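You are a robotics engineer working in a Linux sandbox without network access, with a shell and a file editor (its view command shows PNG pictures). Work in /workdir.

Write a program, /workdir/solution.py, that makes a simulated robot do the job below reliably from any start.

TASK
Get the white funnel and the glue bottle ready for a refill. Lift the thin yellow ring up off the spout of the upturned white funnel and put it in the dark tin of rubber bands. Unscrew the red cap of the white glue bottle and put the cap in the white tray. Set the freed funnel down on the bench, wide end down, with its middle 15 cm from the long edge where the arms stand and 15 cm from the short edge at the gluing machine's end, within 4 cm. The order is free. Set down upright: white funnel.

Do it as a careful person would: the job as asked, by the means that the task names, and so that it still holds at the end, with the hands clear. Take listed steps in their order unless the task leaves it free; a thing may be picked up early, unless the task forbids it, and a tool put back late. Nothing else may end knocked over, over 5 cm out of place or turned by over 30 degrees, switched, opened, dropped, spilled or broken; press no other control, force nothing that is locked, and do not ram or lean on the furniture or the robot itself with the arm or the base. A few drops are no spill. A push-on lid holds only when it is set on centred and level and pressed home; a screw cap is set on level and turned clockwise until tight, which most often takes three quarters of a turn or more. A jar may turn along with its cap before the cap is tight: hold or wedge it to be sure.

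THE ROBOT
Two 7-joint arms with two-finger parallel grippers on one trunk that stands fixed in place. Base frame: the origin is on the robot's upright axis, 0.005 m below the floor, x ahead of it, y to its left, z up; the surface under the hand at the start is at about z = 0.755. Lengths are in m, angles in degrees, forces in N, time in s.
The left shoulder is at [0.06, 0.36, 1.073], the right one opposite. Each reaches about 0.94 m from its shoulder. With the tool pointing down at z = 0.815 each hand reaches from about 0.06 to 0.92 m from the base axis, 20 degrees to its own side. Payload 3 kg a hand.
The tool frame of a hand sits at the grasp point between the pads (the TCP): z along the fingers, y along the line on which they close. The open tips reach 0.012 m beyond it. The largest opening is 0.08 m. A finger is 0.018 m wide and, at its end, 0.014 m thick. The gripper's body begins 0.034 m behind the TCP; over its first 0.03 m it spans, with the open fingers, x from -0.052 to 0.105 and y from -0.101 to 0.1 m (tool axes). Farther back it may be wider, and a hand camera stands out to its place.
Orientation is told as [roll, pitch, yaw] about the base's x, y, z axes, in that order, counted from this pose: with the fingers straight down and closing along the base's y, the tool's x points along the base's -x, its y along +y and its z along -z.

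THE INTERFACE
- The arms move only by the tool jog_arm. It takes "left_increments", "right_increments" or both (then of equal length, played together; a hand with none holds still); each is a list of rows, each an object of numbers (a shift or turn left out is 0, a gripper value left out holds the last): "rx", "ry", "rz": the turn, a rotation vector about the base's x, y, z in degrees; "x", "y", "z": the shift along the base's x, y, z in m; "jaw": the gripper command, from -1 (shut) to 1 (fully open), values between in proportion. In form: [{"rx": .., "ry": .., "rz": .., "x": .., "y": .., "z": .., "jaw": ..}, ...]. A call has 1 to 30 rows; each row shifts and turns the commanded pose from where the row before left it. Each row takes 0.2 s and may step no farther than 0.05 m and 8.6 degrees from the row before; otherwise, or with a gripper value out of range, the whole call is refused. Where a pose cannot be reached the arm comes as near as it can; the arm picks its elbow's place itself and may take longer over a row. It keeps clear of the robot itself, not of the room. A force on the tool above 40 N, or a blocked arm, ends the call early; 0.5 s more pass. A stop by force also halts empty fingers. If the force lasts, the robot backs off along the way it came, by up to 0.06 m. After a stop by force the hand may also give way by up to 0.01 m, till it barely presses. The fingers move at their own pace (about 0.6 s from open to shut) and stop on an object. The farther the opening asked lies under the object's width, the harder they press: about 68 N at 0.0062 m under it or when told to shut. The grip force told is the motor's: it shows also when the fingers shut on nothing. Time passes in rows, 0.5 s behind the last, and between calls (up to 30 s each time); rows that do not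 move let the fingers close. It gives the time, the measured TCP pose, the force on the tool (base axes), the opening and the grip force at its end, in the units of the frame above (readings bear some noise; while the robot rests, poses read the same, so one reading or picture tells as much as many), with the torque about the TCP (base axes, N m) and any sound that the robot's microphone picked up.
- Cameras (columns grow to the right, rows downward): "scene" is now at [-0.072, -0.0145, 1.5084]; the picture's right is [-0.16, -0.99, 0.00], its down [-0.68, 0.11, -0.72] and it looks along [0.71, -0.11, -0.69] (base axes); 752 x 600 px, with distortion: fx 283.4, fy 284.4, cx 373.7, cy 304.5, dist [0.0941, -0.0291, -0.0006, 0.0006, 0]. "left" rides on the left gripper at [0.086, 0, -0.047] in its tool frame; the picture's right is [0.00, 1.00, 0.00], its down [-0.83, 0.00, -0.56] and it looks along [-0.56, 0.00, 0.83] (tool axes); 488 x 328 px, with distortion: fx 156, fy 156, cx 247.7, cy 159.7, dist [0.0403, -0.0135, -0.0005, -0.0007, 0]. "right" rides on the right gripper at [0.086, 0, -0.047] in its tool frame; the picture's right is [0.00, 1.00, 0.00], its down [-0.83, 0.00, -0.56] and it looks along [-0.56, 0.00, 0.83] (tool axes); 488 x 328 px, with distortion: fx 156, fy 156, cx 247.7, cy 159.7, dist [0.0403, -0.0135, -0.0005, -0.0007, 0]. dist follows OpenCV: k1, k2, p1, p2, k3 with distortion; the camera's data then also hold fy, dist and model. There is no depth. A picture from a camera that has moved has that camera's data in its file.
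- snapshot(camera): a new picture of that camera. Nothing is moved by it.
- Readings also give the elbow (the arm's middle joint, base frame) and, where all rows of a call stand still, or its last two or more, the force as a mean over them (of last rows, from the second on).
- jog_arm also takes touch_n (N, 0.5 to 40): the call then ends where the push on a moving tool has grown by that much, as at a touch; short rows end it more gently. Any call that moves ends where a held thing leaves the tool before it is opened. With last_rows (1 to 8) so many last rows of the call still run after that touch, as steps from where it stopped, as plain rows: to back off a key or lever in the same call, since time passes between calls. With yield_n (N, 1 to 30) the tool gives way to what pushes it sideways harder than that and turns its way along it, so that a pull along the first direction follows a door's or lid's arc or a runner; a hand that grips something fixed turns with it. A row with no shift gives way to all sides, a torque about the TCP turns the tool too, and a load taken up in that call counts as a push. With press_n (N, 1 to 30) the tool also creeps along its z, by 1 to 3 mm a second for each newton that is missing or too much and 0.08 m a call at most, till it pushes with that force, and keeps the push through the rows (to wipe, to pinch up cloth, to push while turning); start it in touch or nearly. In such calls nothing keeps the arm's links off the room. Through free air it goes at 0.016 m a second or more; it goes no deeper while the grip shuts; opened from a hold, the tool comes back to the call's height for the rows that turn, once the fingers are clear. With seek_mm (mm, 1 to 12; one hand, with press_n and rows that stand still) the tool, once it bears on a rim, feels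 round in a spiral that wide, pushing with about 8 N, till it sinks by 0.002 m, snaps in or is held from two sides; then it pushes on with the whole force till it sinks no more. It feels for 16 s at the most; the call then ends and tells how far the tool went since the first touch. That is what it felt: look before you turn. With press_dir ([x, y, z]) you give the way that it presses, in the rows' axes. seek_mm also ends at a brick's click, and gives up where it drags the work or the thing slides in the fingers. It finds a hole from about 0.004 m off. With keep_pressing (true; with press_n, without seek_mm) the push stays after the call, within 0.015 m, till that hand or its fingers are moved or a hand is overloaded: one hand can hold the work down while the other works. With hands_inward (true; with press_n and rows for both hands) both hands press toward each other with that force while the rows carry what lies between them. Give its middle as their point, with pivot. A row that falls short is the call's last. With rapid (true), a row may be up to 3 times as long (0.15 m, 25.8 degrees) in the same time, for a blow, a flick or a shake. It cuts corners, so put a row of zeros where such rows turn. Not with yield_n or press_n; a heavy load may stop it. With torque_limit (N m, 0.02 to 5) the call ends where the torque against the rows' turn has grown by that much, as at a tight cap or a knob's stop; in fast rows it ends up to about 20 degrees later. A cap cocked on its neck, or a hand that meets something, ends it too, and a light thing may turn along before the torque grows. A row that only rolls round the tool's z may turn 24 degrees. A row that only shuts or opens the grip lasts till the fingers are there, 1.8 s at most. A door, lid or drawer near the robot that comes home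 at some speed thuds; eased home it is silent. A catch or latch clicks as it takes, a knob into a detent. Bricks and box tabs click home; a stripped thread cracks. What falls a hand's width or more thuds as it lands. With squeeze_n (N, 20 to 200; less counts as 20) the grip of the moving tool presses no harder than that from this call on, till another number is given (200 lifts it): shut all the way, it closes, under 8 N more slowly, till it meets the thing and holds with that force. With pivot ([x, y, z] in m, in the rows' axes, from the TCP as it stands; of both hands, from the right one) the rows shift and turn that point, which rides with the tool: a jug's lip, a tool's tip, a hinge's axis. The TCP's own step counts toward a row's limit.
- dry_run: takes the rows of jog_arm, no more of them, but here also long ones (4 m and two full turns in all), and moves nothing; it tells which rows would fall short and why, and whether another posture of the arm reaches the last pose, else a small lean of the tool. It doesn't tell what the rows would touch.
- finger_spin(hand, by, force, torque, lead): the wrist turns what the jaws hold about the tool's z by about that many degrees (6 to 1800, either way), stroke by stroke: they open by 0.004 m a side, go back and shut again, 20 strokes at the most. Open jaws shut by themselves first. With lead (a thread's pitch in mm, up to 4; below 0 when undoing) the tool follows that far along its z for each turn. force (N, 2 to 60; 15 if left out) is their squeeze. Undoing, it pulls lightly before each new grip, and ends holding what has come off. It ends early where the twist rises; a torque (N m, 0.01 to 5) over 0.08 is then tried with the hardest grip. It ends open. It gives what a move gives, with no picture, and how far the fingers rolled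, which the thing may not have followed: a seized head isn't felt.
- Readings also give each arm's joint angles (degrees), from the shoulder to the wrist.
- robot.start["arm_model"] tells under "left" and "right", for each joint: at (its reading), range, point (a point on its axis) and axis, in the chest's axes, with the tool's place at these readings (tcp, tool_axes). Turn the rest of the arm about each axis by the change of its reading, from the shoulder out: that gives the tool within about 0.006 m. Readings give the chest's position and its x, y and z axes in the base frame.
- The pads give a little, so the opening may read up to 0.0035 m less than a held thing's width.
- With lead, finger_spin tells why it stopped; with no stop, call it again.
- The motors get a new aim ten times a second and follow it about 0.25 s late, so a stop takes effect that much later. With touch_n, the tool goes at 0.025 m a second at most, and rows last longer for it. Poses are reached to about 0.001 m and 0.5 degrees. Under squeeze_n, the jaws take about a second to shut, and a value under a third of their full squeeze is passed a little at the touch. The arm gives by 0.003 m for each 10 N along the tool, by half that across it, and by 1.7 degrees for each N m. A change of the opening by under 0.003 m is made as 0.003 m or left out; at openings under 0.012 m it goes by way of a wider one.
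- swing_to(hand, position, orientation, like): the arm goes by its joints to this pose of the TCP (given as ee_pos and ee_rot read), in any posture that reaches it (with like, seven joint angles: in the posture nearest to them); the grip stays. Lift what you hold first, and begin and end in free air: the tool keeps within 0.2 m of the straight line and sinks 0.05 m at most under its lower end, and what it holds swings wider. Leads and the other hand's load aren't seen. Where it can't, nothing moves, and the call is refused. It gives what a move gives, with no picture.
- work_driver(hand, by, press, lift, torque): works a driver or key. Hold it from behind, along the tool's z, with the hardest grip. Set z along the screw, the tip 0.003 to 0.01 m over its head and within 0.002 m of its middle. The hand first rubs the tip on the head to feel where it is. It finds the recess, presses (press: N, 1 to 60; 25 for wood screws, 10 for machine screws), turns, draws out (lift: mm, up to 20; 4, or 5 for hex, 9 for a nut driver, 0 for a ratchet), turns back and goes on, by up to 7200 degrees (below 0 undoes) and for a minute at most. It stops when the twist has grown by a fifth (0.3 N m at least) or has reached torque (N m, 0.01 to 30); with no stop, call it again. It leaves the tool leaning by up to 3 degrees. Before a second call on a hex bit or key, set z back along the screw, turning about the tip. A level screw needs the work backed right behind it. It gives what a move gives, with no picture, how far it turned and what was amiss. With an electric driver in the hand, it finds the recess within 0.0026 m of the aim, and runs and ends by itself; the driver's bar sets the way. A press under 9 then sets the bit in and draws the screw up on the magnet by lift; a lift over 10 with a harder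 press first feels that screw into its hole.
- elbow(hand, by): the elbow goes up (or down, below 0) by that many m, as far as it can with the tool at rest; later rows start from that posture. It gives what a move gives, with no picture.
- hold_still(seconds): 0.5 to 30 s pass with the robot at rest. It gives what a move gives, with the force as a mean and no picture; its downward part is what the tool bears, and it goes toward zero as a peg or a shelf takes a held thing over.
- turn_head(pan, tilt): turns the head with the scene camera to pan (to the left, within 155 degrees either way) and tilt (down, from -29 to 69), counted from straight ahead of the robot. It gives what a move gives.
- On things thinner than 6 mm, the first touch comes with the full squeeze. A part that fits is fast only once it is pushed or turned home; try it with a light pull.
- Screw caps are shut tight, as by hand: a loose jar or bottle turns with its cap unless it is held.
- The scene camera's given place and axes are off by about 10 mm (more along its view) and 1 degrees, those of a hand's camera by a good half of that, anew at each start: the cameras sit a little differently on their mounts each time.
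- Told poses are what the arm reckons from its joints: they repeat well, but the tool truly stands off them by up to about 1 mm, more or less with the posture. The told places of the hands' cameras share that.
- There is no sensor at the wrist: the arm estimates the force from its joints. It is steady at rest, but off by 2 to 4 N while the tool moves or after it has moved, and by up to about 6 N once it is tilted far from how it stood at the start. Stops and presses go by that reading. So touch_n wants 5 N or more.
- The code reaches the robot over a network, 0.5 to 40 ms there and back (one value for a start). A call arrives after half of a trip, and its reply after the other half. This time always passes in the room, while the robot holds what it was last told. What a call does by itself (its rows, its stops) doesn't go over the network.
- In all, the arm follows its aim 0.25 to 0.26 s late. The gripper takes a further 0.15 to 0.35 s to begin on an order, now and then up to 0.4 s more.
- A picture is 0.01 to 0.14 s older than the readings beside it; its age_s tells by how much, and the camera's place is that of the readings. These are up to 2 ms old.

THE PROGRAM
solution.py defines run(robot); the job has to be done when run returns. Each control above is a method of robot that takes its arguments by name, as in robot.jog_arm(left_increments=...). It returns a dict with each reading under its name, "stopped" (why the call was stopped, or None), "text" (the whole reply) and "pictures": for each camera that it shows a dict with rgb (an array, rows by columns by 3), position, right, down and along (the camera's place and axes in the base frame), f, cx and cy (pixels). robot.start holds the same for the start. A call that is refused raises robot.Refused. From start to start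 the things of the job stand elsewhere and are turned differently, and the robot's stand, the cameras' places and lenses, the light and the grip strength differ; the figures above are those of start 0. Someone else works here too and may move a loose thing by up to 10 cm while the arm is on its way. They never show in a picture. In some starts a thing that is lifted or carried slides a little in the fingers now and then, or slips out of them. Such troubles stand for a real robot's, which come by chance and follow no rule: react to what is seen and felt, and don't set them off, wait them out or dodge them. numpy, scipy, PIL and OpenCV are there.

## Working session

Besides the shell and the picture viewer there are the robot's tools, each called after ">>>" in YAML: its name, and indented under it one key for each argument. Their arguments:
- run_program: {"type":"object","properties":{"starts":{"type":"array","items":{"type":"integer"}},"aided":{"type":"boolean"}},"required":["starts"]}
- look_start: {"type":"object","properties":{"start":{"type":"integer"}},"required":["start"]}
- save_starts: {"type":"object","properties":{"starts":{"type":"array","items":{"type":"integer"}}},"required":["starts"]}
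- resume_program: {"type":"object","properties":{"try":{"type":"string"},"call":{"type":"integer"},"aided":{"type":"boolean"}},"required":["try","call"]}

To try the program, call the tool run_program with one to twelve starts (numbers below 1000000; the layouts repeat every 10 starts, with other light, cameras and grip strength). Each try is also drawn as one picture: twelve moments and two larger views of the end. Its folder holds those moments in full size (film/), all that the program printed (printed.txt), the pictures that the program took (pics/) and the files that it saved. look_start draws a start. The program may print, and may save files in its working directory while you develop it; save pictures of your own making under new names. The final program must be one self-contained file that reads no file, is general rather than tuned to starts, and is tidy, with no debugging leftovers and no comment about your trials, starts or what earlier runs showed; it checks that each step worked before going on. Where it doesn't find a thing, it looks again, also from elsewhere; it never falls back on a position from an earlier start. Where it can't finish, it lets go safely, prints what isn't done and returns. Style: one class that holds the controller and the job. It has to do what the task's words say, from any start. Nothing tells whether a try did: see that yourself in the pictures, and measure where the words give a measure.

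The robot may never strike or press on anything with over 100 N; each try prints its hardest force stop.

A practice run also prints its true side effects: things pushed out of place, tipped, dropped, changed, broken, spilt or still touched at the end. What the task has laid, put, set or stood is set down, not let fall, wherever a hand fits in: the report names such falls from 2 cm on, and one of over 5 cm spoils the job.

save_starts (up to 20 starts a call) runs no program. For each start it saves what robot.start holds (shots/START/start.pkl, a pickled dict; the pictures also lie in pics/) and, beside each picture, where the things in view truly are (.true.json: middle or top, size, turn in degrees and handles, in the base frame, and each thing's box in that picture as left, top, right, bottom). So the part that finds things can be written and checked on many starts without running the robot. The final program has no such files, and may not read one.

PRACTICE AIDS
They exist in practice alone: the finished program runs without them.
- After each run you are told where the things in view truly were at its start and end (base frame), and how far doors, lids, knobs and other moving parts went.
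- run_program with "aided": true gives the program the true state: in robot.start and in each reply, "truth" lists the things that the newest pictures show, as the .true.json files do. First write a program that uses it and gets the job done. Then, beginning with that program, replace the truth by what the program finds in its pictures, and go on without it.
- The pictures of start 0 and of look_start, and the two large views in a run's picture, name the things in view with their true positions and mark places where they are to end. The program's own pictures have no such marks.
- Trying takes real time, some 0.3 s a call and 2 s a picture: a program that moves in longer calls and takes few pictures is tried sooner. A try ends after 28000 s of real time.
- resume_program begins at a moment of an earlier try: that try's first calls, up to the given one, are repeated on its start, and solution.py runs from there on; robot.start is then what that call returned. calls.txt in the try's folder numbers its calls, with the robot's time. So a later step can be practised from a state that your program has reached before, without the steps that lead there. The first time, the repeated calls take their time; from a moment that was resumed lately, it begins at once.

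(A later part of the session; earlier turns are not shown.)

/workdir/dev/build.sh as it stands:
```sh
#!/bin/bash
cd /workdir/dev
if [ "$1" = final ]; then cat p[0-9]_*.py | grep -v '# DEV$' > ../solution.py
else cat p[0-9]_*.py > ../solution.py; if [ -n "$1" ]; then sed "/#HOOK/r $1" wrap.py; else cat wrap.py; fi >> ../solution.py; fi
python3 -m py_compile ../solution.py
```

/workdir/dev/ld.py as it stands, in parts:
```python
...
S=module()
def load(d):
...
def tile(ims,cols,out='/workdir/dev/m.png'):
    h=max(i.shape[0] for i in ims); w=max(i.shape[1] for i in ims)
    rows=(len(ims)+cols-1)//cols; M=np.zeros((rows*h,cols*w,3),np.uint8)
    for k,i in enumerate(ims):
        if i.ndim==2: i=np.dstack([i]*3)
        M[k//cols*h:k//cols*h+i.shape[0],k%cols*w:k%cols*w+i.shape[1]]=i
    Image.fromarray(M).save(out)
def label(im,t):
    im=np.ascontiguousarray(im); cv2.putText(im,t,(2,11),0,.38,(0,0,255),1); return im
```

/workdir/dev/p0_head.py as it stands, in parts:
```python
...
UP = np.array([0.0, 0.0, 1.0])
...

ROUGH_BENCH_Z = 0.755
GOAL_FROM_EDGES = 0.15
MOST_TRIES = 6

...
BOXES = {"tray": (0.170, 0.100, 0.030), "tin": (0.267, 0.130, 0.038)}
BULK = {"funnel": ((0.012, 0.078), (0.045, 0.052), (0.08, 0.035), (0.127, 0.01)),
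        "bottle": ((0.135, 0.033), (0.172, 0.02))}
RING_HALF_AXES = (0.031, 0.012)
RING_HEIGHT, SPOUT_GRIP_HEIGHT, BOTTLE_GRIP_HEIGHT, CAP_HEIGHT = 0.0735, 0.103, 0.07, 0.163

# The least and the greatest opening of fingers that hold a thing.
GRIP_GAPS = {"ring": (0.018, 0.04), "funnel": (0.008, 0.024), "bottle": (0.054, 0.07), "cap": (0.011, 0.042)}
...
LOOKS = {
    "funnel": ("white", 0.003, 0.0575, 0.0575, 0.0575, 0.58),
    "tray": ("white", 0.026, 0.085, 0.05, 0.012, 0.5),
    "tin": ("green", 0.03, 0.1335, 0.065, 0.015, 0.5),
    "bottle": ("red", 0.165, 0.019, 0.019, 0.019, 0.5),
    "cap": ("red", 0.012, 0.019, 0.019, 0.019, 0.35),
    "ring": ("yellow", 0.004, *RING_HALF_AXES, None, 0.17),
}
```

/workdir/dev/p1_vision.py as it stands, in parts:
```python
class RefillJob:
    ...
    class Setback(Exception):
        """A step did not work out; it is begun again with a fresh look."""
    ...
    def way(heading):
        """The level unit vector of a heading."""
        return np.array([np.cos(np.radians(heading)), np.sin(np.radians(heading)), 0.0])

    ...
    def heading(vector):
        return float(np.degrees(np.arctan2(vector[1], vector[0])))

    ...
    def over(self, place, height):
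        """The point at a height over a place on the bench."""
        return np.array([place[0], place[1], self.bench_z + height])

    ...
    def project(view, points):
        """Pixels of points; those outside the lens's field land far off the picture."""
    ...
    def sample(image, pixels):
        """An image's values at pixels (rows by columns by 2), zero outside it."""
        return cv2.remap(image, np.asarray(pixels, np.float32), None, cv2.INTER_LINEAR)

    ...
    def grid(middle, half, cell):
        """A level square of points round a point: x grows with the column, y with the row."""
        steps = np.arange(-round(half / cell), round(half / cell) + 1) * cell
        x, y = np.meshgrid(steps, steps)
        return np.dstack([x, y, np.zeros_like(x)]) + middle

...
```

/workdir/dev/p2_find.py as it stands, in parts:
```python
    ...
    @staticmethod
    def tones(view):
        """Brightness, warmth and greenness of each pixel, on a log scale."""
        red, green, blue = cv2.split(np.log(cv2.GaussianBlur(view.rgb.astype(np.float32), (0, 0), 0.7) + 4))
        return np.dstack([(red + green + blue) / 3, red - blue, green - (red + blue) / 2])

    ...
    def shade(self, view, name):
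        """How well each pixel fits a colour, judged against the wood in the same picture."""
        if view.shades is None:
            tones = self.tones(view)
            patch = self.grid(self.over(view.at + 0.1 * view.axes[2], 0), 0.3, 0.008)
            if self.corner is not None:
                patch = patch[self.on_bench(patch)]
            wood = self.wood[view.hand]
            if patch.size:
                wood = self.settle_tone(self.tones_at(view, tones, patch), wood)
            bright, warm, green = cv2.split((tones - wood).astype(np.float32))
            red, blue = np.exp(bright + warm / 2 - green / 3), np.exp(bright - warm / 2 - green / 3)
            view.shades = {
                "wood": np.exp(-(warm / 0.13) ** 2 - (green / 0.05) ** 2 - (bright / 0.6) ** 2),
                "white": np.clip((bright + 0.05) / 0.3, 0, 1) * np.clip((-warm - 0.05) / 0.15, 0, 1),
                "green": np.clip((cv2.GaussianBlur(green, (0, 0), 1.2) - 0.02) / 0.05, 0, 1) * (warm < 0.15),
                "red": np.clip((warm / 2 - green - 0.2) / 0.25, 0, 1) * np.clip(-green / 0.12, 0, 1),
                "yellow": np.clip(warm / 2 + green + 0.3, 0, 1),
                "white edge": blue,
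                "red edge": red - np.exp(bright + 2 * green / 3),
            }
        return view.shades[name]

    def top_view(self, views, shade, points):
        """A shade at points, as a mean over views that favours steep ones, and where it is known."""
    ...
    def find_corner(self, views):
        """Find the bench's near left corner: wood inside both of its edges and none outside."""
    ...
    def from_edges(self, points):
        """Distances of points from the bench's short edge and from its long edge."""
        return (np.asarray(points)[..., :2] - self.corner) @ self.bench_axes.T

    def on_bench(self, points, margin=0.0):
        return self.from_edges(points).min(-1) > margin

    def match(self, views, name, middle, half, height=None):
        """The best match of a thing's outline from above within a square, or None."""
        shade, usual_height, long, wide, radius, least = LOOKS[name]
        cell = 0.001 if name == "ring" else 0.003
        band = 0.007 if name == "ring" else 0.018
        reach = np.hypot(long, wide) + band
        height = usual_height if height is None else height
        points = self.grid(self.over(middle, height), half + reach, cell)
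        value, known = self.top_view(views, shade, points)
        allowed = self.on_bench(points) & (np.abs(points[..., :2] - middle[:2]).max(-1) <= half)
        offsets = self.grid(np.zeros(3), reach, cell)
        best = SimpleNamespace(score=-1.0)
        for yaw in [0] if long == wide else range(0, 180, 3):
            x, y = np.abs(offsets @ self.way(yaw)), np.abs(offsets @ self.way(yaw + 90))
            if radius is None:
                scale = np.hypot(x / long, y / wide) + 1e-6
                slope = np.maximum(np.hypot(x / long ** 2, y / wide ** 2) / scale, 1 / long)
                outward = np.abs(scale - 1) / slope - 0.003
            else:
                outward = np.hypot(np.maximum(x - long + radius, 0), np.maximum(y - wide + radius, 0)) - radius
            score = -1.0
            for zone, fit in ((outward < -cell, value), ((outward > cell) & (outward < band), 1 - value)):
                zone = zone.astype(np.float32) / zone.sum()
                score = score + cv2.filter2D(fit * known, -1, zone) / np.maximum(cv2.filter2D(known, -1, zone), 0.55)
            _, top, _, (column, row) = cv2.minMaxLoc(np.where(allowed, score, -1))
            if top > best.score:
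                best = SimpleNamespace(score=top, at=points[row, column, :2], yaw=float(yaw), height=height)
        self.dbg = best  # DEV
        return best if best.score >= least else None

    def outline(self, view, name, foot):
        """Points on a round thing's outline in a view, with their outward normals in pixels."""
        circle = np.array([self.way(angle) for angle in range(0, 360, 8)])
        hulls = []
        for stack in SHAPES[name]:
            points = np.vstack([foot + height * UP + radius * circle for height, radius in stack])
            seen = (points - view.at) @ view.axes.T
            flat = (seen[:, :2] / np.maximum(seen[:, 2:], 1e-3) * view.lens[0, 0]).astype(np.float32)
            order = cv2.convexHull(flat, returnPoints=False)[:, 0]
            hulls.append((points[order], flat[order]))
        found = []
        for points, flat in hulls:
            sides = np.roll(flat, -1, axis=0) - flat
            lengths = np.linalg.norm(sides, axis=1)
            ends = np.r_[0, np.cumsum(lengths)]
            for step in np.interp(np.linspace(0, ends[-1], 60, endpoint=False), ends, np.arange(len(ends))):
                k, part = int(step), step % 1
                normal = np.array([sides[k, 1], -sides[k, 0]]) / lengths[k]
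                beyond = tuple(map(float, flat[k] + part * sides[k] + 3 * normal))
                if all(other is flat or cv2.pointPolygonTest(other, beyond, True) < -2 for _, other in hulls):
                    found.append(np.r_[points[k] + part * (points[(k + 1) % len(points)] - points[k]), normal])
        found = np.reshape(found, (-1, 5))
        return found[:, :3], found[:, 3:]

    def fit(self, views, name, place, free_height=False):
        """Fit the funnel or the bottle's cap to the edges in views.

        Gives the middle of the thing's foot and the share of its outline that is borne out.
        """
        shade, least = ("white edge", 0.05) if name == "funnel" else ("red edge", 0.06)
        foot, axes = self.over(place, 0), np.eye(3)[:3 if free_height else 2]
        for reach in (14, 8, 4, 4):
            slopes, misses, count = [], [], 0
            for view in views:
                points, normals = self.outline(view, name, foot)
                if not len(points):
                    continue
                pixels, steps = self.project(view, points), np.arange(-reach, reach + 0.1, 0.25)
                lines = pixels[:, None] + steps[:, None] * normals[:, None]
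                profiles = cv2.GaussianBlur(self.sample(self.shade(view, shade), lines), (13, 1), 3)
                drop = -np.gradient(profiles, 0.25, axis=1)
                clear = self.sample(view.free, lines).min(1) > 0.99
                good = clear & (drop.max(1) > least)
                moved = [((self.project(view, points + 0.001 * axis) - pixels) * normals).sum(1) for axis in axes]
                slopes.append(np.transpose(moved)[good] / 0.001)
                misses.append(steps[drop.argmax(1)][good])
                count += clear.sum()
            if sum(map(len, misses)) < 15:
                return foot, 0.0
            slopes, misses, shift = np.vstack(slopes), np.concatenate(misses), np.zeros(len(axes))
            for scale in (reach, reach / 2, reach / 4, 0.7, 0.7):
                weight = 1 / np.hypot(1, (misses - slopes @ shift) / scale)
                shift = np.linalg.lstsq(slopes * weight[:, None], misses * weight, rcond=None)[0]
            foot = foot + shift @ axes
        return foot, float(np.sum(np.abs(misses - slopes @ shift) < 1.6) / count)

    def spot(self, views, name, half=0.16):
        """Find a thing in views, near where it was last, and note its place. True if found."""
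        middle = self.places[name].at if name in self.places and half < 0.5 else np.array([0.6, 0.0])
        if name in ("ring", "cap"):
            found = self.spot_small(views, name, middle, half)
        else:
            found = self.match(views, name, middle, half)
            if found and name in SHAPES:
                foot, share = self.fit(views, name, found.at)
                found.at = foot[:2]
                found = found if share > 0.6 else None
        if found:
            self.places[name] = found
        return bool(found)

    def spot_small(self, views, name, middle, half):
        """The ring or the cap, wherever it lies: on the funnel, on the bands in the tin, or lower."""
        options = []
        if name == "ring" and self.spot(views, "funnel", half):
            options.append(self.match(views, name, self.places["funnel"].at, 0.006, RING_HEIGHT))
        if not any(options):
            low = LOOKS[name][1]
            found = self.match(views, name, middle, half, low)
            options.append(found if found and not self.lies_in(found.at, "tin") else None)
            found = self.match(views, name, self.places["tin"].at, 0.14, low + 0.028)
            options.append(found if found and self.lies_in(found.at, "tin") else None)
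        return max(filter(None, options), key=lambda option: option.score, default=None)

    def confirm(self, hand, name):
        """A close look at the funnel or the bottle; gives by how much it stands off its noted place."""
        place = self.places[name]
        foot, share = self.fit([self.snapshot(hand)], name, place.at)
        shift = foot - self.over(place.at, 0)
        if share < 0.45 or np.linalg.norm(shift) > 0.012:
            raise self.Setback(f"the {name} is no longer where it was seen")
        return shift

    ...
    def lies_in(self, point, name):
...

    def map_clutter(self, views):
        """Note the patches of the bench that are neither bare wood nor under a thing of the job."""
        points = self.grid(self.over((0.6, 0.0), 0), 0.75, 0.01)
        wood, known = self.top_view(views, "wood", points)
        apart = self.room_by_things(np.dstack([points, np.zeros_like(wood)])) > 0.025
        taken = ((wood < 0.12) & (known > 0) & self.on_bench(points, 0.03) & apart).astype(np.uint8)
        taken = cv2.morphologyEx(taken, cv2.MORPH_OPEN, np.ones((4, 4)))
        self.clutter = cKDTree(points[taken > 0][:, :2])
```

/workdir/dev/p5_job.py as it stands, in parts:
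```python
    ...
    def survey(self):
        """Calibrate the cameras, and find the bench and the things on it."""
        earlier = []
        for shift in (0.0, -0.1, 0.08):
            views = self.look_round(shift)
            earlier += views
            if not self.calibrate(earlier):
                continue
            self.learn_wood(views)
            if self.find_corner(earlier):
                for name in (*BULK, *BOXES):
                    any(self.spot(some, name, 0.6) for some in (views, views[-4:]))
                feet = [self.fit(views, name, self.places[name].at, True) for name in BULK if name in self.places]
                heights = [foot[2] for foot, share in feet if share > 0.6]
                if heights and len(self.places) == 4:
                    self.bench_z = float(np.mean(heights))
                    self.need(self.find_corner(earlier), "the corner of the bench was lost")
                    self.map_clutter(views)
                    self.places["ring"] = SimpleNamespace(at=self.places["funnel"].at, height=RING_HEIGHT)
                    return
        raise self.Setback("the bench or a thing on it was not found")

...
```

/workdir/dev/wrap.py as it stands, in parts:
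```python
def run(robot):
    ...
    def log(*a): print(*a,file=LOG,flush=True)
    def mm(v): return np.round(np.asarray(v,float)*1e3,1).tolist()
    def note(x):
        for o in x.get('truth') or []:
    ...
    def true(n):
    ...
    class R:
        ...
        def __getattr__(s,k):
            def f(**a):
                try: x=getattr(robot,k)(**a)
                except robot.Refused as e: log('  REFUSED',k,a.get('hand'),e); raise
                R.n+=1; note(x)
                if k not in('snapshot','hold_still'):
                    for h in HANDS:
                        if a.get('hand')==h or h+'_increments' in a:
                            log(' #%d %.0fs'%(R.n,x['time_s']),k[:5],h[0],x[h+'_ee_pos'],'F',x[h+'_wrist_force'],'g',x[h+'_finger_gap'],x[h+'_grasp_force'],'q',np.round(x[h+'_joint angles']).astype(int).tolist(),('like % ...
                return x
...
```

View /workdir/dev/m.png

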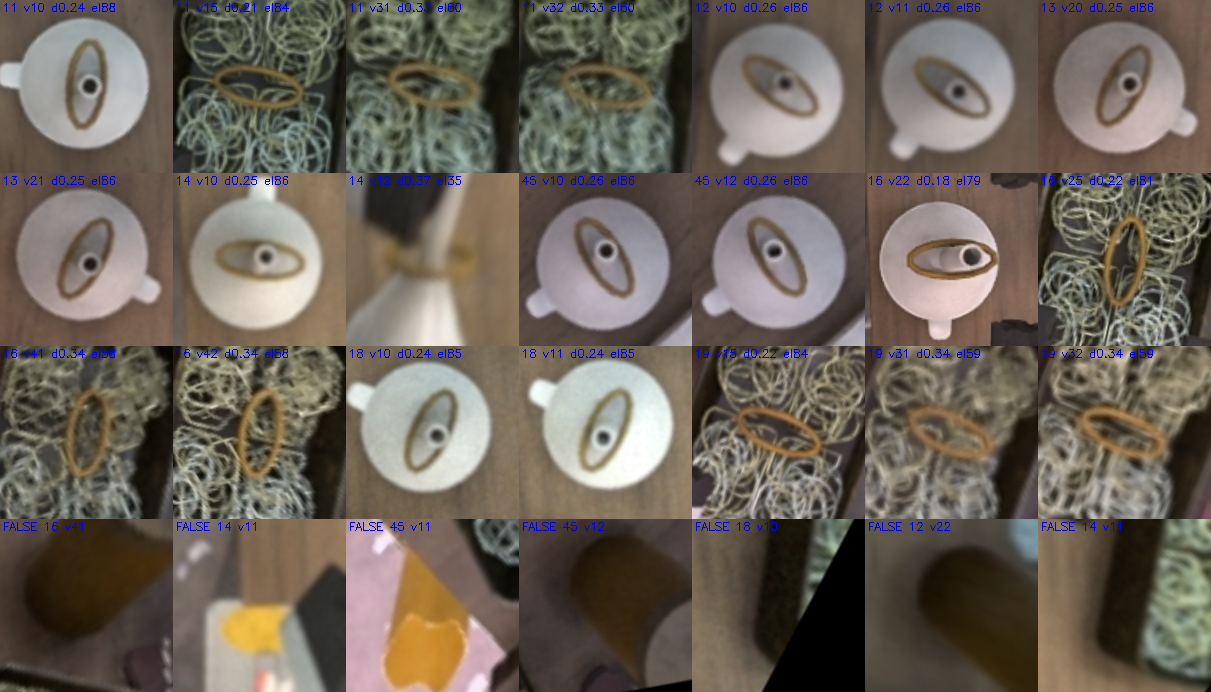

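```bash
cd /workdir/dev; nproc; cat > t8.py <<'EOF'
from ld import *
from multiprocessing import Pool
import time
def ring_map(j,views,middle,half,height,mix,side=0.005,sat=0.08):
    cell=0.001; long,wide=S.RING_HALF_AXES; pad=round(long/cell)+1
    points=j.grid(j.over(middle,height),half+pad*cell,cell)
    for v in views:
        j.shade(v,'wood'); t=j.tones(v); v.shades['y']=(t[...,1]*mix[0]+t[...,2]*mix[1]).astype(np.float32)
    value,known=j.top_view(views,'y',points)
    known=cv2.erode(known,np.ones((11,11)))
    size=len(value); ridges=[]
    for a in range(0,180,15):
        d=j.way(a)[:2]*side/cell
        b=[cv2.warpAffine(value,np.c_[np.eye(2),s*d],(size,size)) for s in(-1,1)]
        ridges.append(np.clip((value-np.maximum(*b))/sat,-.5,1)*known)
    n=size-2*pad; best=np.full((n,n),-9,np.float32); yw=np.zeros((n,n))
    t=np.radians(np.arange(7.5,360,15))
    for yaw in range(0,180,3):
        xy=np.outer(long*np.cos(t),j.way(yaw))+np.outer(wide*np.sin(t),j.way(yaw+90))
        nor=np.round((yaw+np.degrees(np.arctan2(long*np.sin(t),wide*np.cos(t))))/15).astype(int)%12
        sc=sum(ridges[k][r:r+n,c:c+n] for k,(c,r,_) in zip(nor,np.round(xy/cell).astype(int)+pad))/len(t)
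        yw[sc>best]=yaw; best=np.maximum(best,sc)
    P=points[pad:-pad,pad:-pad]
    return np.where(j.on_bench(P),best,-1),yw,P
MIX=((1,0),(.5,1),(.8,.4),(1,-.5))
def one(d):
    cv2.setNumThreads(1)
    j,st,view=load(d); out=[]; seen=set()
    for i,r in enumerate(st['views']):
        if not r['T']['ring']: continue
        c=np.array(r['T']['ring']['centre']); s=r['at']-c; el=np.degrees(np.arcsin(s[2]/np.linalg.norm(s)))
        key=tuple(np.round(np.r_[r['at'],c],2))
        if el<55 or key in seen or np.linalg.norm(s)<.14: continue
        seen.add(key); v=view(i)
        px=j.project(v,c[None,None])
        if j.sample(v.free,px).min()<.99: continue
        row=[]
        for mix in MIX:
            sc,yw,P=ring_map(j,[v],c,0.14,c[2]-j.bench_z,mix); far=np.linalg.norm(P[...,:2]-c[:2],axis=-1)
            k=np.argmax(np.where(far<.006,sc,-1)); row+=[sc.flat[k],sc[far>.05].max()]
        out.append((d[-7:],i,np.linalg.norm(s),el,c[2]-j.bench_z,(yw.flat[k]-r['T']['ring']['yaw'])%180-90,row))
    return out
if __name__=='__main__':
    R=sum(Pool(4).map(one,[d for d in glob.glob('../runs/00[89]_start*') if d[-2:] not in('25','17')]),[])
    A=np.array([r[-1] for r in R]); print(len(A))
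    for k,m in enumerate(MIX): print(m,'true',np.percentile(A[:,2*k],[0,3,10,25,50]).round(2),'false',np.percentile(A[:,2*k+1],[50,90,97,100]).round(2))
    for r in sorted(R,key=lambda r:r[-1][0])[:14]: print(r[0],r[1],np.round(r[2:6],3),np.round(r[-1],2))
EOF
time python3 t8.py
```

```text
2
128
(1, 0) true [0.41 0.47 0.56 0.68 0.81] false [0.19 0.39 0.45 0.49]
(0.5, 1) true [0.26 0.4  0.5  0.62 0.78] false [0.17 0.37 0.42 0.52]
(0.8, 0.4) true [0.35 0.45 0.55 0.67 0.8 ] false [0.17 0.38 0.45 0.52]
(1, -0.5) true [0.37 0.47 0.55 0.66 0.79] false [0.19 0.37 0.43 0.48]
start12 4 [ 0.39  58.867  0.072 -6.   ] [0.41 0.13 0.26 0.15 0.35 0.14 0.37 0.12]
start19 32 [ 3.320e-01  5.826e+01  3.700e-02 -7.000e+00] [0.41 0.42 0.37 0.41 0.38 0.41 0.42 0.43]
start19 33 [ 3.3300e-01  5.8143e+01  3.7000e-02 -1.0000e+00] [0.44 0.42 0.42 0.3  0.44 0.43 0.44 0.35]
start18 9 [ 0.263 66.779  0.074 -1.   ] [0.46 0.16 0.46 0.16 0.46 0.16 0.45 0.17]
start11 44 [ 3.350e-01  5.823e+01  3.500e-02 -2.000e+00] [0.47 0.42 0.44 0.37 0.45 0.4  0.52 0.38]
start11 31 [ 3.3600e-01  5.8408e+01  3.5000e-02 -5.0000e+00] [0.48 0.35 0.46 0.36 0.45 0.35 0.5  0.34]
start13 10 [ 0.398 70.584  0.073  2.   ] [0.48 0.14 0.32 0.16 0.44 0.14 0.47 0.15]
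start45 6 [ 0.326 56.141  0.072  2.   ] [0.49 0.11 0.46 0.14 0.48 0.12 0.48 0.09]
start11 1 [ 0.381 55.997  0.072  5.   ] [0.52 0.22 0.5  0.23 0.51 0.22 0.5  0.21]
start10 4 [ 0.375 62.257  0.073  3.   ] [0.53 0.21 0.5  0.13 0.51 0.15 0.49 0.22]
start13 0 [ 0.356 66.147  0.073  2.   ] [0.53 0.17 0.5  0.16 0.53 0.16 0.52 0.17]
start19 4 [ 0.384 60.883  0.073 -4.   ] [0.56 0.13 0.51 0.13 0.56 0.14 0.54 0.12]
start45 5 [ 0.413 55.709  0.072 -4.   ] [0.56 0.17 0.54 0.21 0.55 0.17 0.52 0.17]
start14 0 [3.1700e-01 7.7749e+01 7.3000e-02 0.0000e+00] [0.56 0.17 0.51 0.15 0.55 0.15 0.55 0.16]
real	0m16.480s
user	0m31.140s
sys	0m1.025s
```

```bash
cd /workdir/dev; python3 - <<'EOF'
s=open('t8.py').read()
s=s.replace("def ring_map(j,views,middle,half,height,mix,side=0.005,sat=0.08):","def ring_map(j,views,middle,half,height,mix):\n    side,sat,noise,blur=mix[2:]")
s=s.replace("t=j.tones(v);","t=tones(v,blur);")
s=s.replace("    size=len(value); ridges=[]","    size=len(value); ridges=[]\n    rough=cv2.medianBlur(np.clip(np.abs(value-cv2.GaussianBlur(value,(0,0),4))*1000,0,255).astype(np.uint8),61)/1000")
s=s.replace("(value-np.maximum(*b))/sat","(value-np.maximum(*b)-noise*rough).astype(np.float32)/sat")
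s=s.replace("MIX=((1,0),(.5,1),(.8,.4),(1,-.5))","""def tones(view,blur):
    red, green, blue = cv2.split(np.log(cv2.GaussianBlur(view.rgb.astype(np.float32), (0, 0), .7) + blur))
    return np.dstack([(red + green + blue) / 3, red - blue, green - (red + blue) / 2])
MIX=((1,0,.005,.08,0,4),(1,0,.005,.08,2,4),(1,0,.007,.08,2,4),(1,-1,.007,.08,2,4),(1,-2,.007,.08,2,4),(1,-1,.007,.08,3,4),(1,-1,.007,.06,2,30),(1,-1,.007,.08,0,4),(1,-2,.007,.08,0,4),(1,-1,.007,.14,0,4))""")
s=s[:s.index("    for k,m in enumerate(MIX)")]+"""    H=np.array([r[4] for r in R]); D=np.array([r[2] for r in R]); print([(m.sum()) for m in (H>.06,(H<.06)&(H>.02),H<.02)])
    for k,m in enumerate(MIX): print(m,'funnel',np.percentile(A[H>.06,2*k],[0,10,50]).round(2),'tin',np.percentile(A[(H<.06)&(H>.02),2*k],[0,10,50,90]).round(2),'bench',A[H<.02,2*k].round(2),'false',np.percentile(A[:,2*k+1],[50,90,97,100]).round(2))
"""
open('t8.py','w').write(s)
EOF
sed -i 's/Pool(4)/Pool(2)/' t8.py; python3 t8.py; cd ../runs; for s in 11 12 13 14 45 16 18 19; do echo $s $(grep -c TRUTH 009_start$s/log.txt) $(grep TRUTH 009_start$s/log.txt | awk '{print $3}' | uniq | tr '\n' ' '); done
```

```text
128
[np.int64(109), np.int64(16), np.int64(3)]
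(1, 0, 0.005, 0.08, 0, 4) funnel [0.41 0.58 0.82] tin [0.41 0.46 0.64 0.87] bench [0.69 0.72 0.92] false [0.19 0.39 0.45 0.49]
(1, 0, 0.005, 0.08, 2, 4) funnel [0.21 0.46 0.7 ] tin [0.22 0.25 0.42 0.68] bench [0.65 0.69 0.91] false [0.05 0.16 0.21 0.25]
(1, 0, 0.007, 0.08, 2, 4) funnel [0.44 0.6  0.83] tin [0.56 0.58 0.66 1.  ] bench [0.9  0.97 1.  ] false [0.11 0.29 0.35 0.45]
(1, -1, 0.007, 0.08, 2, 4) funnel [0.38 0.51 0.79] tin [0.54 0.59 0.67 1.  ] bench [0.8 0.9 1. ] false [0.11 0.25 0.32 0.44]
(1, -2, 0.007, 0.08, 2, 4) funnel [0.21 0.39 0.67] tin [0.53 0.59 0.71 0.97] bench [0.28 0.38 0.27] false [0.11 0.2  0.27 0.33]
(1, -1, 0.007, 0.08, 3, 4) funnel [0.29 0.45 0.72] tin [0.45 0.53 0.62 0.99] bench [0.77 0.87 1.  ] false [0.08 0.19 0.25 0.36]
(1, -1, 0.007, 0.06, 2, 30) funnel [0.4  0.52 0.81] tin [0.57 0.65 0.72 1.  ] bench [0.87 0.95 1.  ] false [0.08 0.17 0.23 0.27]
(1, -1, 0.007, 0.08, 0, 4) funnel [0.45 0.64 0.89] tin [0.62 0.68 0.81 1.  ] bench [0.87 0.95 1.  ] false [0.25 0.45 0.52 0.58]
(1, -2, 0.007, 0.08, 0, 4) funnel [0.4  0.52 0.79] tin [0.62 0.69 0.84 1.  ] bench [0.46 0.56 0.48] false [0.28 0.41 0.48 0.56]
(1, -1, 0.007, 0.14, 0, 4) funnel [0.3  0.52 0.83] tin [0.59 0.61 0.74 1.  ] bench [0.75 0.82 0.98] false [0.21 0.38 0.45 0.53]
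11 18 pull funnel bottle
12 8 pull funnel pull funnel pull funnel pull funnel
13 15 pull funnel pull funnel pull funnel pull funnel bottle
14 15 pull funnel pull funnel pull funnel pull funnel bottle
45 24 pull funnel pull funnel pull funnel pull funnel bottle
16 17 pull funnel bottle
18 15 pull funnel pull funnel pull funnel pull funnel bottle
19 26 pull funnel bottle
```

```bash
cd /workdir/dev; python3 - <<'EOF'
import re
s=open('t8.py').read()
s=re.sub(r"MIX=.*","MIX=((1,-.5,.007,.06,2,30),(1,-.5,.008,.06,2,30),(1,-.5,.008,.05,2,60),(1,-.5,.008,.04,3,60),(1,0,.008,.04,2.5,60),(1,-.5,.008,.07,0,60),(1,-.5,.009,.04,2,100))",s)
open('t8.py','w').write(s)
EOF
python3 t8.py; grep -v '^ #' ../runs/009_start12/log.txt | grep -A12 'hold_bottle' | head -24;  grep -A14 '> hold_bottle' ../runs/009_start12/log.txt | head -16| cut -c1-200
```

```text
128
[np.int64(109), np.int64(16), np.int64(3)]
(1, -0.5, 0.007, 0.06, 2, 30) funnel [0.44 0.58 0.83] tin [0.57 0.64 0.71 1.  ] bench [0.92 0.99 1.  ] false [0.09 0.16 0.23 0.27]
(1, -0.5, 0.008, 0.06, 2, 30) funnel [0.44 0.6  0.85] tin [0.64 0.67 0.78 1.  ] bench [0.99 1.   1.  ] false [0.12 0.21 0.26 0.28]
(1, -0.5, 0.008, 0.05, 2, 60) funnel [0.44 0.6  0.85] tin [0.67 0.72 0.84 1.  ] bench [0.99 1.   1.  ] false [0.11 0.21 0.24 0.28]
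(1, -0.5, 0.008, 0.04, 3, 60) funnel [0.44 0.58 0.82] tin [0.64 0.67 0.8  1.  ] bench [0.99 1.   1.  ] false [0.09 0.19 0.23 0.26]
(1, 0, 0.008, 0.04, 2.5, 60) funnel [0.44 0.63 0.85] tin [0.64 0.7  0.81 1.  ] bench [1. 1. 1.] false [0.1  0.21 0.24 0.29]
(1, -0.5, 0.008, 0.07, 0, 60) funnel [0.45 0.66 0.9 ] tin [0.69 0.8  0.91 1.  ] bench [0.97 1.   1.  ] false [0.22 0.35 0.42 0.46]
(1, -0.5, 0.009, 0.04, 2, 100) funnel [0.44 0.6  0.84] tin [0.72 0.79 0.95 1.  ] bench [1. 1. 1.] false [0.13 0.25 0.3  0.35]
> hold_bottle []
> plan_side_hold 0.2s {'hand': 'left', 'shift': [0.0, 0.0, 0.0], 'price': 1.75, 'total': 2.03}
   match v107 bottle 1.00 h 0.165 ok [0.603, -0.317] 0.0 err [-2.3, 0.1]
   fit v107 bottle 1.00 [0.6033, -0.317, 0.7537] err [-1.7, 0.0]
   fit v108 bottle 1.00 [0.603, -0.317, 0.7537] err [-2.0, 0.0]
   fit v109 bottle 1.00 [0.6015, -0.3164, 0.7537] err [-3.5, 0.6]
   fit v110 bottle 0.33 [0.6009, -0.316, 0.7537] err [-4.1, 1.0]
SETBACK in hold_bottle the bottle is no longer where it was seen
> let_go []
> leave_bottle []
> find ['bottle']
   match v111 bottle 1.00 h 0.165 ok [0.606, -0.317] 0.0 err [0.7, 0.1]
   fit v111 bottle 1.00 [0.6055, -0.3169, 0.7537] err [0.5, 0.1]
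> hold_bottle []
> plan_side_hold 0.2s {'hand': 'left', 'shift': [0.0, 0.0, 0.0], 'price': 1.75, 'total': 2.02}
   match v112 bottle 1.00 h 0.165 ok [0.603, -0.317] 0.0 err [-2.5, 0.1]
   fit v112 bottle 1.00 [0.6036, -0.317, 0.7537] err [-1.4, -0.0]
   fit v113 bottle 1.00 [0.6032, -0.3166, 0.7537] err [-1.8, 0.4]
   fit v114 bottle 1.00 [0.6016, -0.3162, 0.7537] err [-3.4, 0.8]
   fit v115 bottle 0.35 [0.6005, -0.316, 0.7537] err [-4.5, 1.0]
SETBACK in hold_bottle the bottle is no longer where it was seen
> let_go []
> leave_bottle []
> find ['bottle']
> hold_bottle []
> plan_side_hold 0.2s {'hand': 'left', 'shift': [0.0, 0.0, 0.0], 'price': 1.75, 'total': 2.03}
 #309 539s swing r [0.4599, -0.4698, 1.1139] F [0.9, 1.1, -0.5] g 0.08 0.0 q [-8, -25, -6, 138, -3, 67, -13] like [-9, -25, -6, 138, -3, 67, -13]  
 #310 543s swing l [0.5229, -0.284, 1.0938] F [-0.8, -5.6, 5.5] g 0.0512 0.0 q [76, 31, -20, 94, -119, 43, -40] like [77, 31, -21, 94, -118, 43, -39]  
 #311 545s jog_a l [0.5229, -0.284, 1.0937] F [-0.9, -5.5, 5.5] g 0.08 0.0 q [76, 31, -20, 94, -119, 43, -40]   
   match v107 bottle 1.00 h 0.165 ok [0.603, -0.317] 0.0 err [-2.3, 0.1]
   fit v107 bottle 1.00 [0.6033, -0.317, 0.7537] err [-1.7, 0.0]
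 #314 547s jog_a l [0.5228, -0.2854, 0.989] F [-0.5, -3.0, 4.2] g 0.08 0.1 q [76, 40, -18, 93, -122, 49, -30]   
   fit v108 bottle 1.00 [0.603, -0.317, 0.7537] err [-2.0, 0.0]
 #317 550s jog_a l [0.5231, -0.2845, 0.9038] F [0.9, -2.8, 4.0] g 0.08 0.0 q [75, 50, -16, 90, -124, 53, -24]   
   fit v109 bottle 1.00 [0.6015, -0.3164, 0.7537] err [-3.5, 0.6]
 #320 553s jog_a l [0.5217, -0.2864, 0.8231] F [2.0, -3.3, 4.2] g 0.08 0.1 q [74, 60, -15, 84, -124, 56, -21]   
   fit v110 bottle 0.33 [0.6009, -0.316, 0.7537] err [-4.1, 1.0]
SETBACK in hold_bottle the bottle is no longer where it was seen
> let_go []
--
```

```bash
cd /workdir/dev; cat > t9.py <<'EOF'
from ld import *
# usage: run name i j k...
ims=[]
for spec in sys.argv[2:]:
    d,name,idx=spec.split(':'); j,st,view=load('../runs/'+d)
    for i in map(int,idx.split(',')):
        v=view(i); im=cv2.resize(v.rgb,None,fx=1,fy=1)
        if name:
            o=v.T[name]; c=np.array(o['centre'][:2])-(0.01*j.way(o['yaw'])[:2] if name=='funnel' else 0)
            P,_=j.outline(v,name,j.over(c,0))
            for p in j.project(v,P)[::2]: cv2.circle(im,(int(round(p[0])),int(round(p[1]))),0,(0,255,0),-1)
        ims.append(label(im,'%s v%d'%(d,i)))
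tile(ims,int(sys.argv[1]))
EOF
python3 t9.py 3 009_start12:bottle:107,109,110; cd ../runs; for s in 11 13 14 45 16 18 19; do echo $s; sed -n '/> hold_bottle/,/> deliver/p' 009_start$s/log.txt | grep -E 'fit|plan_side' | awk '/fit/{printf "%s %s %s%s; ", $2,$4,$9,$10} /plan/{print}'; echo; done
```

```text
11
> plan_side_hold 0.6s {'hand': 'right', 'shift': [0.0, 0.0, 0.0], 'price': 0.08, 'total': 0.81}
v22 1.00 [-0.4,-2.8]; v23 1.00 [0.1,-2.7]; v24 1.00 [0.4,-3.8]; v25 0.92 [0.5,-3.5]; v26 0.88 [0.4,-4.2]; v27 1.00 [0.7,-2.2]; v28 1.00 [0.8,-2.5]; 
13
> plan_side_hold 0.3s {'hand': 'right', 'shift': [0.0, 0.0, 0.0], 'price': 0.08, 'total': 0.08}
v56 1.00 [0.1,-0.6]; v57 1.00 [0.1,-0.3]; v58 1.00 [0.5,-1.4]; v59 0.99 [-0.7,1.7]; v60 0.79 [0.9,-1.6]; v61 1.00 [0.7,0.2]; v62 1.00 [0.8,-0.8]; 
14
> plan_side_hold 0.3s {'hand': 'right', 'shift': [0.0, 0.0, 0.0], 'price': 0.17, 'total': 0.66}
v88 0.97 [0.1,0.8]; v89 1.00 [0.0,0.9]; v90 1.00 [0.4,0.2]; v91 0.97 [0.7,1.3]; v92 0.95 [0.7,1.1]; v93 1.00 [0.3,-0.2]; v94 1.00 [0.4,-1.1]; 
45
> plan_side_hold 0.3s {'hand': 'right', 'shift': [-0.04, 0.21, 0.0], 'price': 2.34, 'total': 2.34}
v43 1.00 [-0.3,-1.3]; v44 1.00 [-0.1,-2.1]; v45 1.00 [0.0,-3.4]; v46 0.68 [-0.0,-3.6]; v47 0.60 [-0.2,-5.0]; v48 1.00 [0.2,-0.5]; v49 1.00 [0.5,-0.6]; 
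16
> plan_side_hold 0.6s {'hand': 'right', 'shift': [0.0, 0.0, 0.0], 'price': 0.42, 'total': 0.43}
v32 1.00 [0.3,-0.6]; v33 1.00 [0.3,-0.7]; v34 1.00 [0.4,-0.8]; v35 0.98 [0.1,-1.6]; v36 0.91 [0.4,-1.2]; v37 1.00 [0.5,0.4]; v38 1.00 [0.5,0.1]; 
18
> plan_side_hold 0.6s {'hand': 'left', 'shift': [0.0, 0.0, 0.0], 'price': 0.92, 'total': 1.3}
v80 1.00 [0.6,0.3]; v81 1.00 [0.3,0.6]; v82 1.00 [0.2,0.5]; v83 1.00 [-0.5,2.1]; v84 0.86 [-0.6,1.5]; v85 1.00 [0.2,-1.3]; v86 1.00 [-0.1,-1.5]; 
19
> plan_side_hold 0.4s {'hand': 'right', 'shift': [-0.07, 0.13, 0.0], 'price': 1.98, 'total': 2.29}
v22 1.00 [0.2,-0.4]; v23 1.00 [-0.1,0.2]; v24 1.00 [-0.3,0.1]; v25 0.99 [-0.4,-0.1]; v26 0.53 [-0.5,-0.2]; v27 1.00 [0.3,0.4]; v28 1.00 [0.4,0.2]; 
```

View /workdir/dev/m.png

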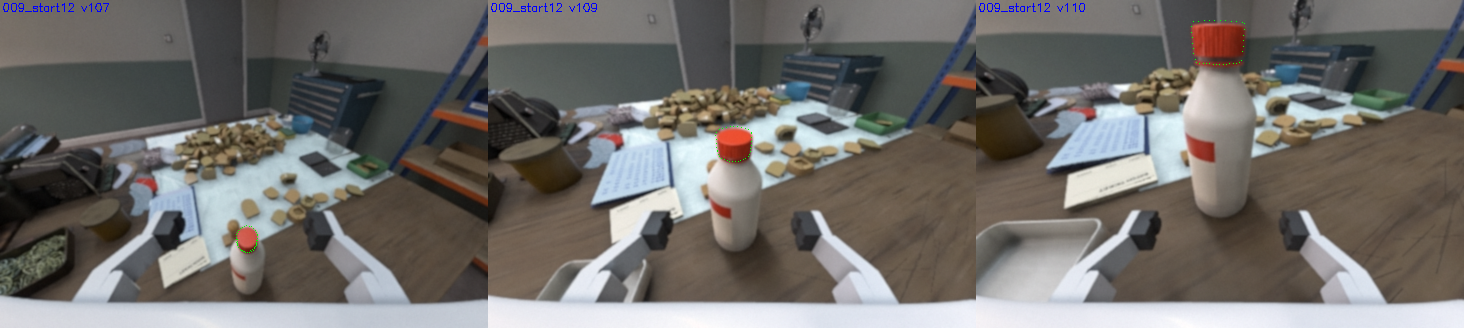

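```bash
cd /workdir/dev; python3 - <<'EOF'
def sub(f,a,b):
    s=open(f).read(); assert s.count(a)==1,(f,a,s.count(a)); open(f,'w').write(s.replace(a,b))
sub('p0_head.py','''    "ring": ("yellow", 0.004, *RING_HALF_AXES, None, 0.17),\n''','')
sub('p0_head.py','''RING_HALF_AXES = (0.031, 0.012)\n''','''RING_HALF_AXES, LEAST_RING_SCORE = (0.031, 0.012), 0.42\n''')
f='p2_find.py'
sub(f,'''    def tones(view):
        """Brightness, warmth and greenness of each pixel, on a log scale."""
        red, green, blue = cv2.split(np.log(cv2.GaussianBlur(view.rgb.astype(np.float32), (0, 0), 0.7) + 4))''','''    def tones(view, haze=4):
        """Brightness, warmth and greenness of each pixel, on a log scale; haze mutes dark colours."""
        red, green, blue = cv2.split(np.log(cv2.GaussianBlur(view.rgb.astype(np.float32), (0, 0), 0.7) + haze))''')
sub(f,'''                "yellow": np.clip(warm / 2 + green + 0.3, 0, 1),''','''                "ochre": self.tones(view, 60) @ np.float32([0, 1, -0.3]),''')
s=open(f).read()
a=s.index('    def match(self'); b=s.index('    def outline(self')
s=s[:a]+'''    def match(self, views, name, middle, half, higher=0.0):
        """The best match of a thing's outline from above within a square, or None."""
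        shade, height, long, wide, radius, least = LOOKS[name]
        cell, band = 0.003, 0.018
        reach = np.hypot(long, wide) + band
        points = self.grid(self.over(middle, height + higher), half + reach, cell)
        value, known = self.top_view(views, shade, points)
        allowed = self.on_bench(points) & (np.abs(points[..., :2] - middle[:2]).max(-1) <= half)
        offsets = self.grid(np.zeros(3), reach, cell)
        best = SimpleNamespace(score=-1.0)
        for yaw in [0] if long == wide else range(0, 180, 3):
            x, y = np.abs(offsets @ self.way(yaw)), np.abs(offsets @ self.way(yaw + 90))
            outward = np.hypot(np.maximum(x - long + radius, 0), np.maximum(y - wide + radius, 0)) - radius
            score = -1.0
            for zone, fit in ((outward < -cell, value), ((outward > cell) & (outward < band), 1 - value)):
                zone = zone.astype(np.float32) / zone.sum()
                score = score + cv2.filter2D(fit * known, -1, zone) / np.maximum(cv2.filter2D(known, -1, zone), 0.55)
            _, top, _, (column, row) = cv2.minMaxLoc(np.where(allowed, score, -1))
            if top > best.score:
                best = SimpleNamespace(score=top, at=points[row, column, :2], yaw=float(yaw), height=height + higher)
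        self.dbg = best  # DEV
        return best if best.score >= least else None

    def match_ring(self, views, middle, half, height):
        """The best match within a square of a thin oval that is more ochre than both its sides, or None."""
        cell, side, pad = 0.001, 8, 42
        points = self.grid(self.over(middle, height), half + pad * cell, cell)
        value, known = self.top_view(views, "ochre", points)
        known = cv2.erode(known, np.ones((2 * side + 1,) * 2))
        grain = cv2.medianBlur(cv2.convertScaleAbs(value - cv2.GaussianBlur(value, (0, 0), 4), alpha=2500), 61)
        ridges = []
        for angle in range(0, 180, 15):
            sides = [cv2.warpAffine(value, np.c_[np.eye(2), by * self.way(angle)[:2]], value.shape) for by in (-side, side)]
            ridges.append(np.clip((value - np.maximum(*sides) - grain / np.float32(2500)) / 0.04, -0.5, 1) * known)
        points = points[pad:-pad, pad:-pad]
        allowed, size = self.on_bench(points), len(points)
        circle = np.array([self.way(angle)[:2] for angle in np.arange(7.5, 360, 15)])
        normals = np.array([self.heading(point / RING_HALF_AXES) for point in circle])
        best = SimpleNamespace(score=-1.0)
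        for yaw in range(0, 180, 3):
            oval = (circle * RING_HALF_AXES) @ [self.way(yaw)[:2], self.way(yaw + 90)[:2]]
            score = sum(ridges[round((yaw + normal) / 15) % 12][row:row + size, column:column + size]
                        for normal, (column, row) in zip(normals, np.round(oval / cell).astype(int) + pad))
            score = cv2.GaussianBlur(score / len(circle), (0, 0), 1)
            _, top, _, (column, row) = cv2.minMaxLoc(np.where(allowed, score, -1))
            if top > best.score:
                best = SimpleNamespace(score=top, at=points[row, column, :2], yaw=float(yaw), height=height)
        self.dbg = best  # DEV
        return best if best.score >= LEAST_RING_SCORE else None

'''+s[b:]
open(f,'w').write(s)
sub(f,'''    def fit(self, views, name, place, free_height=False):
        """Fit the funnel or the bottle's cap to the edges in views.
''','''    def fit(self, views, name, place, tie=2000.0):
        """Fit the funnel or the bottle's cap to the edges in views; the tie holds it to the bench's height.
''')
sub(f,"foot, axes = self.over(place, 0), np.eye(3)[:3 if free_height else 2]","foot = self.over(place, 0)")
sub(f,"moved = [((self.project(view, points + 0.001 * axis) - pixels) * normals).sum(1) for axis in axes]","moved = [((self.project(view, points + step) - pixels) * normals).sum(1) for step in 0.001 * np.eye(3)]")
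sub(f,"np.zeros(len(axes))","np.zeros(3)")
sub(f,'''                shift = np.linalg.lstsq(slopes * weight[:, None], misses * weight, rcond=None)[0]
            foot = foot + shift @ axes''','''                shift = np.linalg.lstsq(np.vstack([slopes * weight[:, None], tie * UP]),
                                        np.r_[misses * weight, tie * (self.bench_z - foot[2])], rcond=None)[0]
            foot = foot + shift''')
s=open(f).read()
a=s.index('    def spot_small(self'); b=s.index('    def confirm(self')
s=s[:a]+'''    def spot_small(self, views, name, middle, half):
        """The ring or the cap, wherever it lies: on the funnel, on the bands in the tin, or lower."""
        if name == "ring" and self.spot(views, "funnel", half):
            found = self.match_ring(views, self.places["funnel"].at, 0.022, RING_HEIGHT)
            if found:
                return found
        options = []
        for level, near, within in ((0.0, middle, half), (BANDS_HEIGHT, self.places["tin"].at, 0.14)):
            found = (self.match_ring(views, near, within, level + 0.004) if name == "ring"
                     else self.match(views, name, near, within, level))
            if found and self.lies_in(found.at, "tin") == bool(level):
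                options.append(found)
        return max(options, key=lambda option: option.score, default=None)

'''+s[b:]
s=s.replace('''    def spot(self, views, name, half=0.16):''','''    def find_bench_height(self, views):
        """Take the height of the bench top from the funnel and the bottle that stand on it."""
        matches = {name: self.match(views, name, WORK_MIDDLE, 0.6) for name in BULK}
        feet = [self.fit(views, name, found.at, tie=0) for name, found in matches.items() if found]
        heights = [foot[2] for foot, share in feet if share > 0.6]
        if heights:
            self.bench_z = float(np.mean(heights))
        return bool(heights)

    def spot(self, views, name, half=0.16):''').replace("else np.array([0.6, 0.0])","else WORK_MIDDLE").replace("self.over((0.6, 0.0), 0)","self.over(WORK_MIDDLE, 0)")
open(f,'w').write(s)
sub('p0_head.py','ROUGH_BENCH_Z = 0.755\n','ROUGH_BENCH_Z = 0.755\nWORK_MIDDLE = np.array([0.6, 0.0])\n')
sub('p0_head.py','0.0735, 0.103, 0.07, 0.163\n','0.0735, 0.103, 0.07, 0.163\nBANDS_HEIGHT = 0.032\n')
f='p5_job.py'
s=open(f).read()
a=s.index('            if self.find_corner(earlier):'); b=s.index('        raise self.Setback("the bench or a thing')
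s=s[:a]+'''            if (self.find_corner(earlier) and self.find_bench_height(views) and self.find_corner(earlier)
                    and all(self.spot(views, name, 0.6) for name in (*BULK, *BOXES))):
                self.map_clutter(views)
                self.places["ring"] = SimpleNamespace(at=self.places["funnel"].at, height=RING_HEIGHT)
                return
'''+s[b:]
open(f,'w').write(s)
sub('wrap.py','''        def fit(s''','''        def match_ring(s,V,m,half,*a,**k):
            r=super().match_ring(V,m,half,*a,**k); b=s.dbg
            if hasattr(b,'at'): log('   match v%d'%(len(views)-1),'ring','%.2f'%b.score,'h %.3f'%b.height,'ok' if r else 'NO',b.at.round(3).tolist(),b.yaw,'err',mm(b.at-true('ring')),'yawerr',(b.yaw-T[N['ring']]['yaw'])%180-90)
            return r
        def fit(s''')
sub('wrap.py',"R.n+=1; note(x)","R.n+=1; note(x)")
EOF
cat > t10.py <<'EOF'
from ld import *
from multiprocessing import Pool
def one(d):
    cv2.setNumThreads(1)
    j,st,view=load(d); out=[]; seen=set()
    for i,r in enumerate(st['views']):
        if not r['T']['ring'] or i<10: continue
        c=np.array(r['T']['ring']['centre']); s=r['at']-c; el=np.degrees(np.arcsin(s[2]/np.linalg.norm(s)))
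        key=tuple(np.round(np.r_[r['at'],c],2))
        if el<55 or key in seen or np.linalg.norm(s)<.12: continue
        seen.add(key); v=view(i)
        if j.sample(v.free,j.project(v,c[None,None])).min()<.99: continue
        j.match_ring([v],c[:2]+.004,.022,c[2]-j.bench_z); b=j.dbg
        out.append((c[2]-j.bench_z,b.score,np.linalg.norm(b.at-c[:2])*1e3,abs((b.yaw-r['T']['ring']['yaw'])%180-90)))
    return out
R=np.array(sum(Pool(2).map(one,[d for d in glob.glob('../runs/00[89]_start*') if d[-2:] not in('25','17')]),[]))
for m in (R[:,0]>.06,(R[:,0]<.06)&(R[:,0]>.02),R[:,0]<.02): print(m.sum(),[np.percentile(R[m,k],[0,10,50,90,100]).round(2).tolist() for k in(1,2,3)])
EOF
python3 t10.py
```

```text
82 [[0.4, 0.63, 0.85, 0.93, 0.96], [0.0, 0.0, 1.41, 2.24, 3.16], [0.0, 0.0, 2.0, 3.0, 6.0]]
16 [[0.63, 0.7, 0.81, 0.95, 0.98], [0.0, 0.0, 1.0, 2.24, 3.0], [1.0, 1.0, 1.0, 4.5, 5.0]]
3 [[0.93, 0.93, 0.94, 0.97, 0.98], [1.0, 1.0, 1.0, 1.33, 1.41], [0.0, 0.0, 0.0, 2.4, 3.0]]
```

```bash
cd /workdir/dev; ./build.sh; cat > t11.py <<'EOF'
from ld import *
ims=[]
for d in sorted(glob.glob('../runs/00[89]_start*')):
    L=[l.split() for l in open(d+'/log.txt') if 'match' in l and ' cap ' in l]
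    if not L: continue
    j,st,view=load(d); i=int(L[0][1][1:]); v=view(i); c=np.array(v.T['cap']['centre'])
    b=j.match([v],'cap',c[:2],.16); foot,share=j.fit([v],'cap',b.at)
    px=j.project(v,c); cv2.circle(v.free,(int(px[0]),int(px[1])),22,0,-1)
    j.match([v],'cap',c[:2],.4); f=j.dbg; f2,s2=j.fit([v],'cap',f.at)
    print(d[-7:],'true %.2f share %.2f'%(b.score,share),((b.at-c[:2])*1e3).round(),((foot[:2]-c[:2])*1e3).round(1),'z',round(c[2]-j.bench_z,3),v.T['cap']['tilt'],'| false %.2f share %.2f'%(f.score,s2),j.from_edges(f.at).round(2))
    for p in (c,j.over(f.at,.012)): ims.append(label(j.sample(v.rgb,j.project(v,j.grid(p,0.07,0.001))),d[-2:]))
tile(ims,8)
EOF
python3 t11.py
```

```text
start10 true 0.99 share 1.00 [0. 0.] [ 3.6 -1.8] z 0.011 0 | false 0.68 share 0.68 [0.5  0.64]
start11 true 0.98 share 1.00 [0. 0.] [ 1.4 -0.3] z 0.011 0 | false 0.02 share 0.00 [0.36 0.59]
start13 true 0.99 share 1.00 [0. 0.] [ 2.9 -1.6] z 0.012 0 | false 0.68 share 0.00 [0.5  0.65]Traceback (most recent call last):
  File "/workdir/dev/t11.py", line 7, in <module>
    b=j.match([v],'cap',c[:2],.16); foot,share=j.fit([v],'cap',b.at)
                                                               ^^^^
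AttributeError: 'NoneType' object has no attribute 'at'
```

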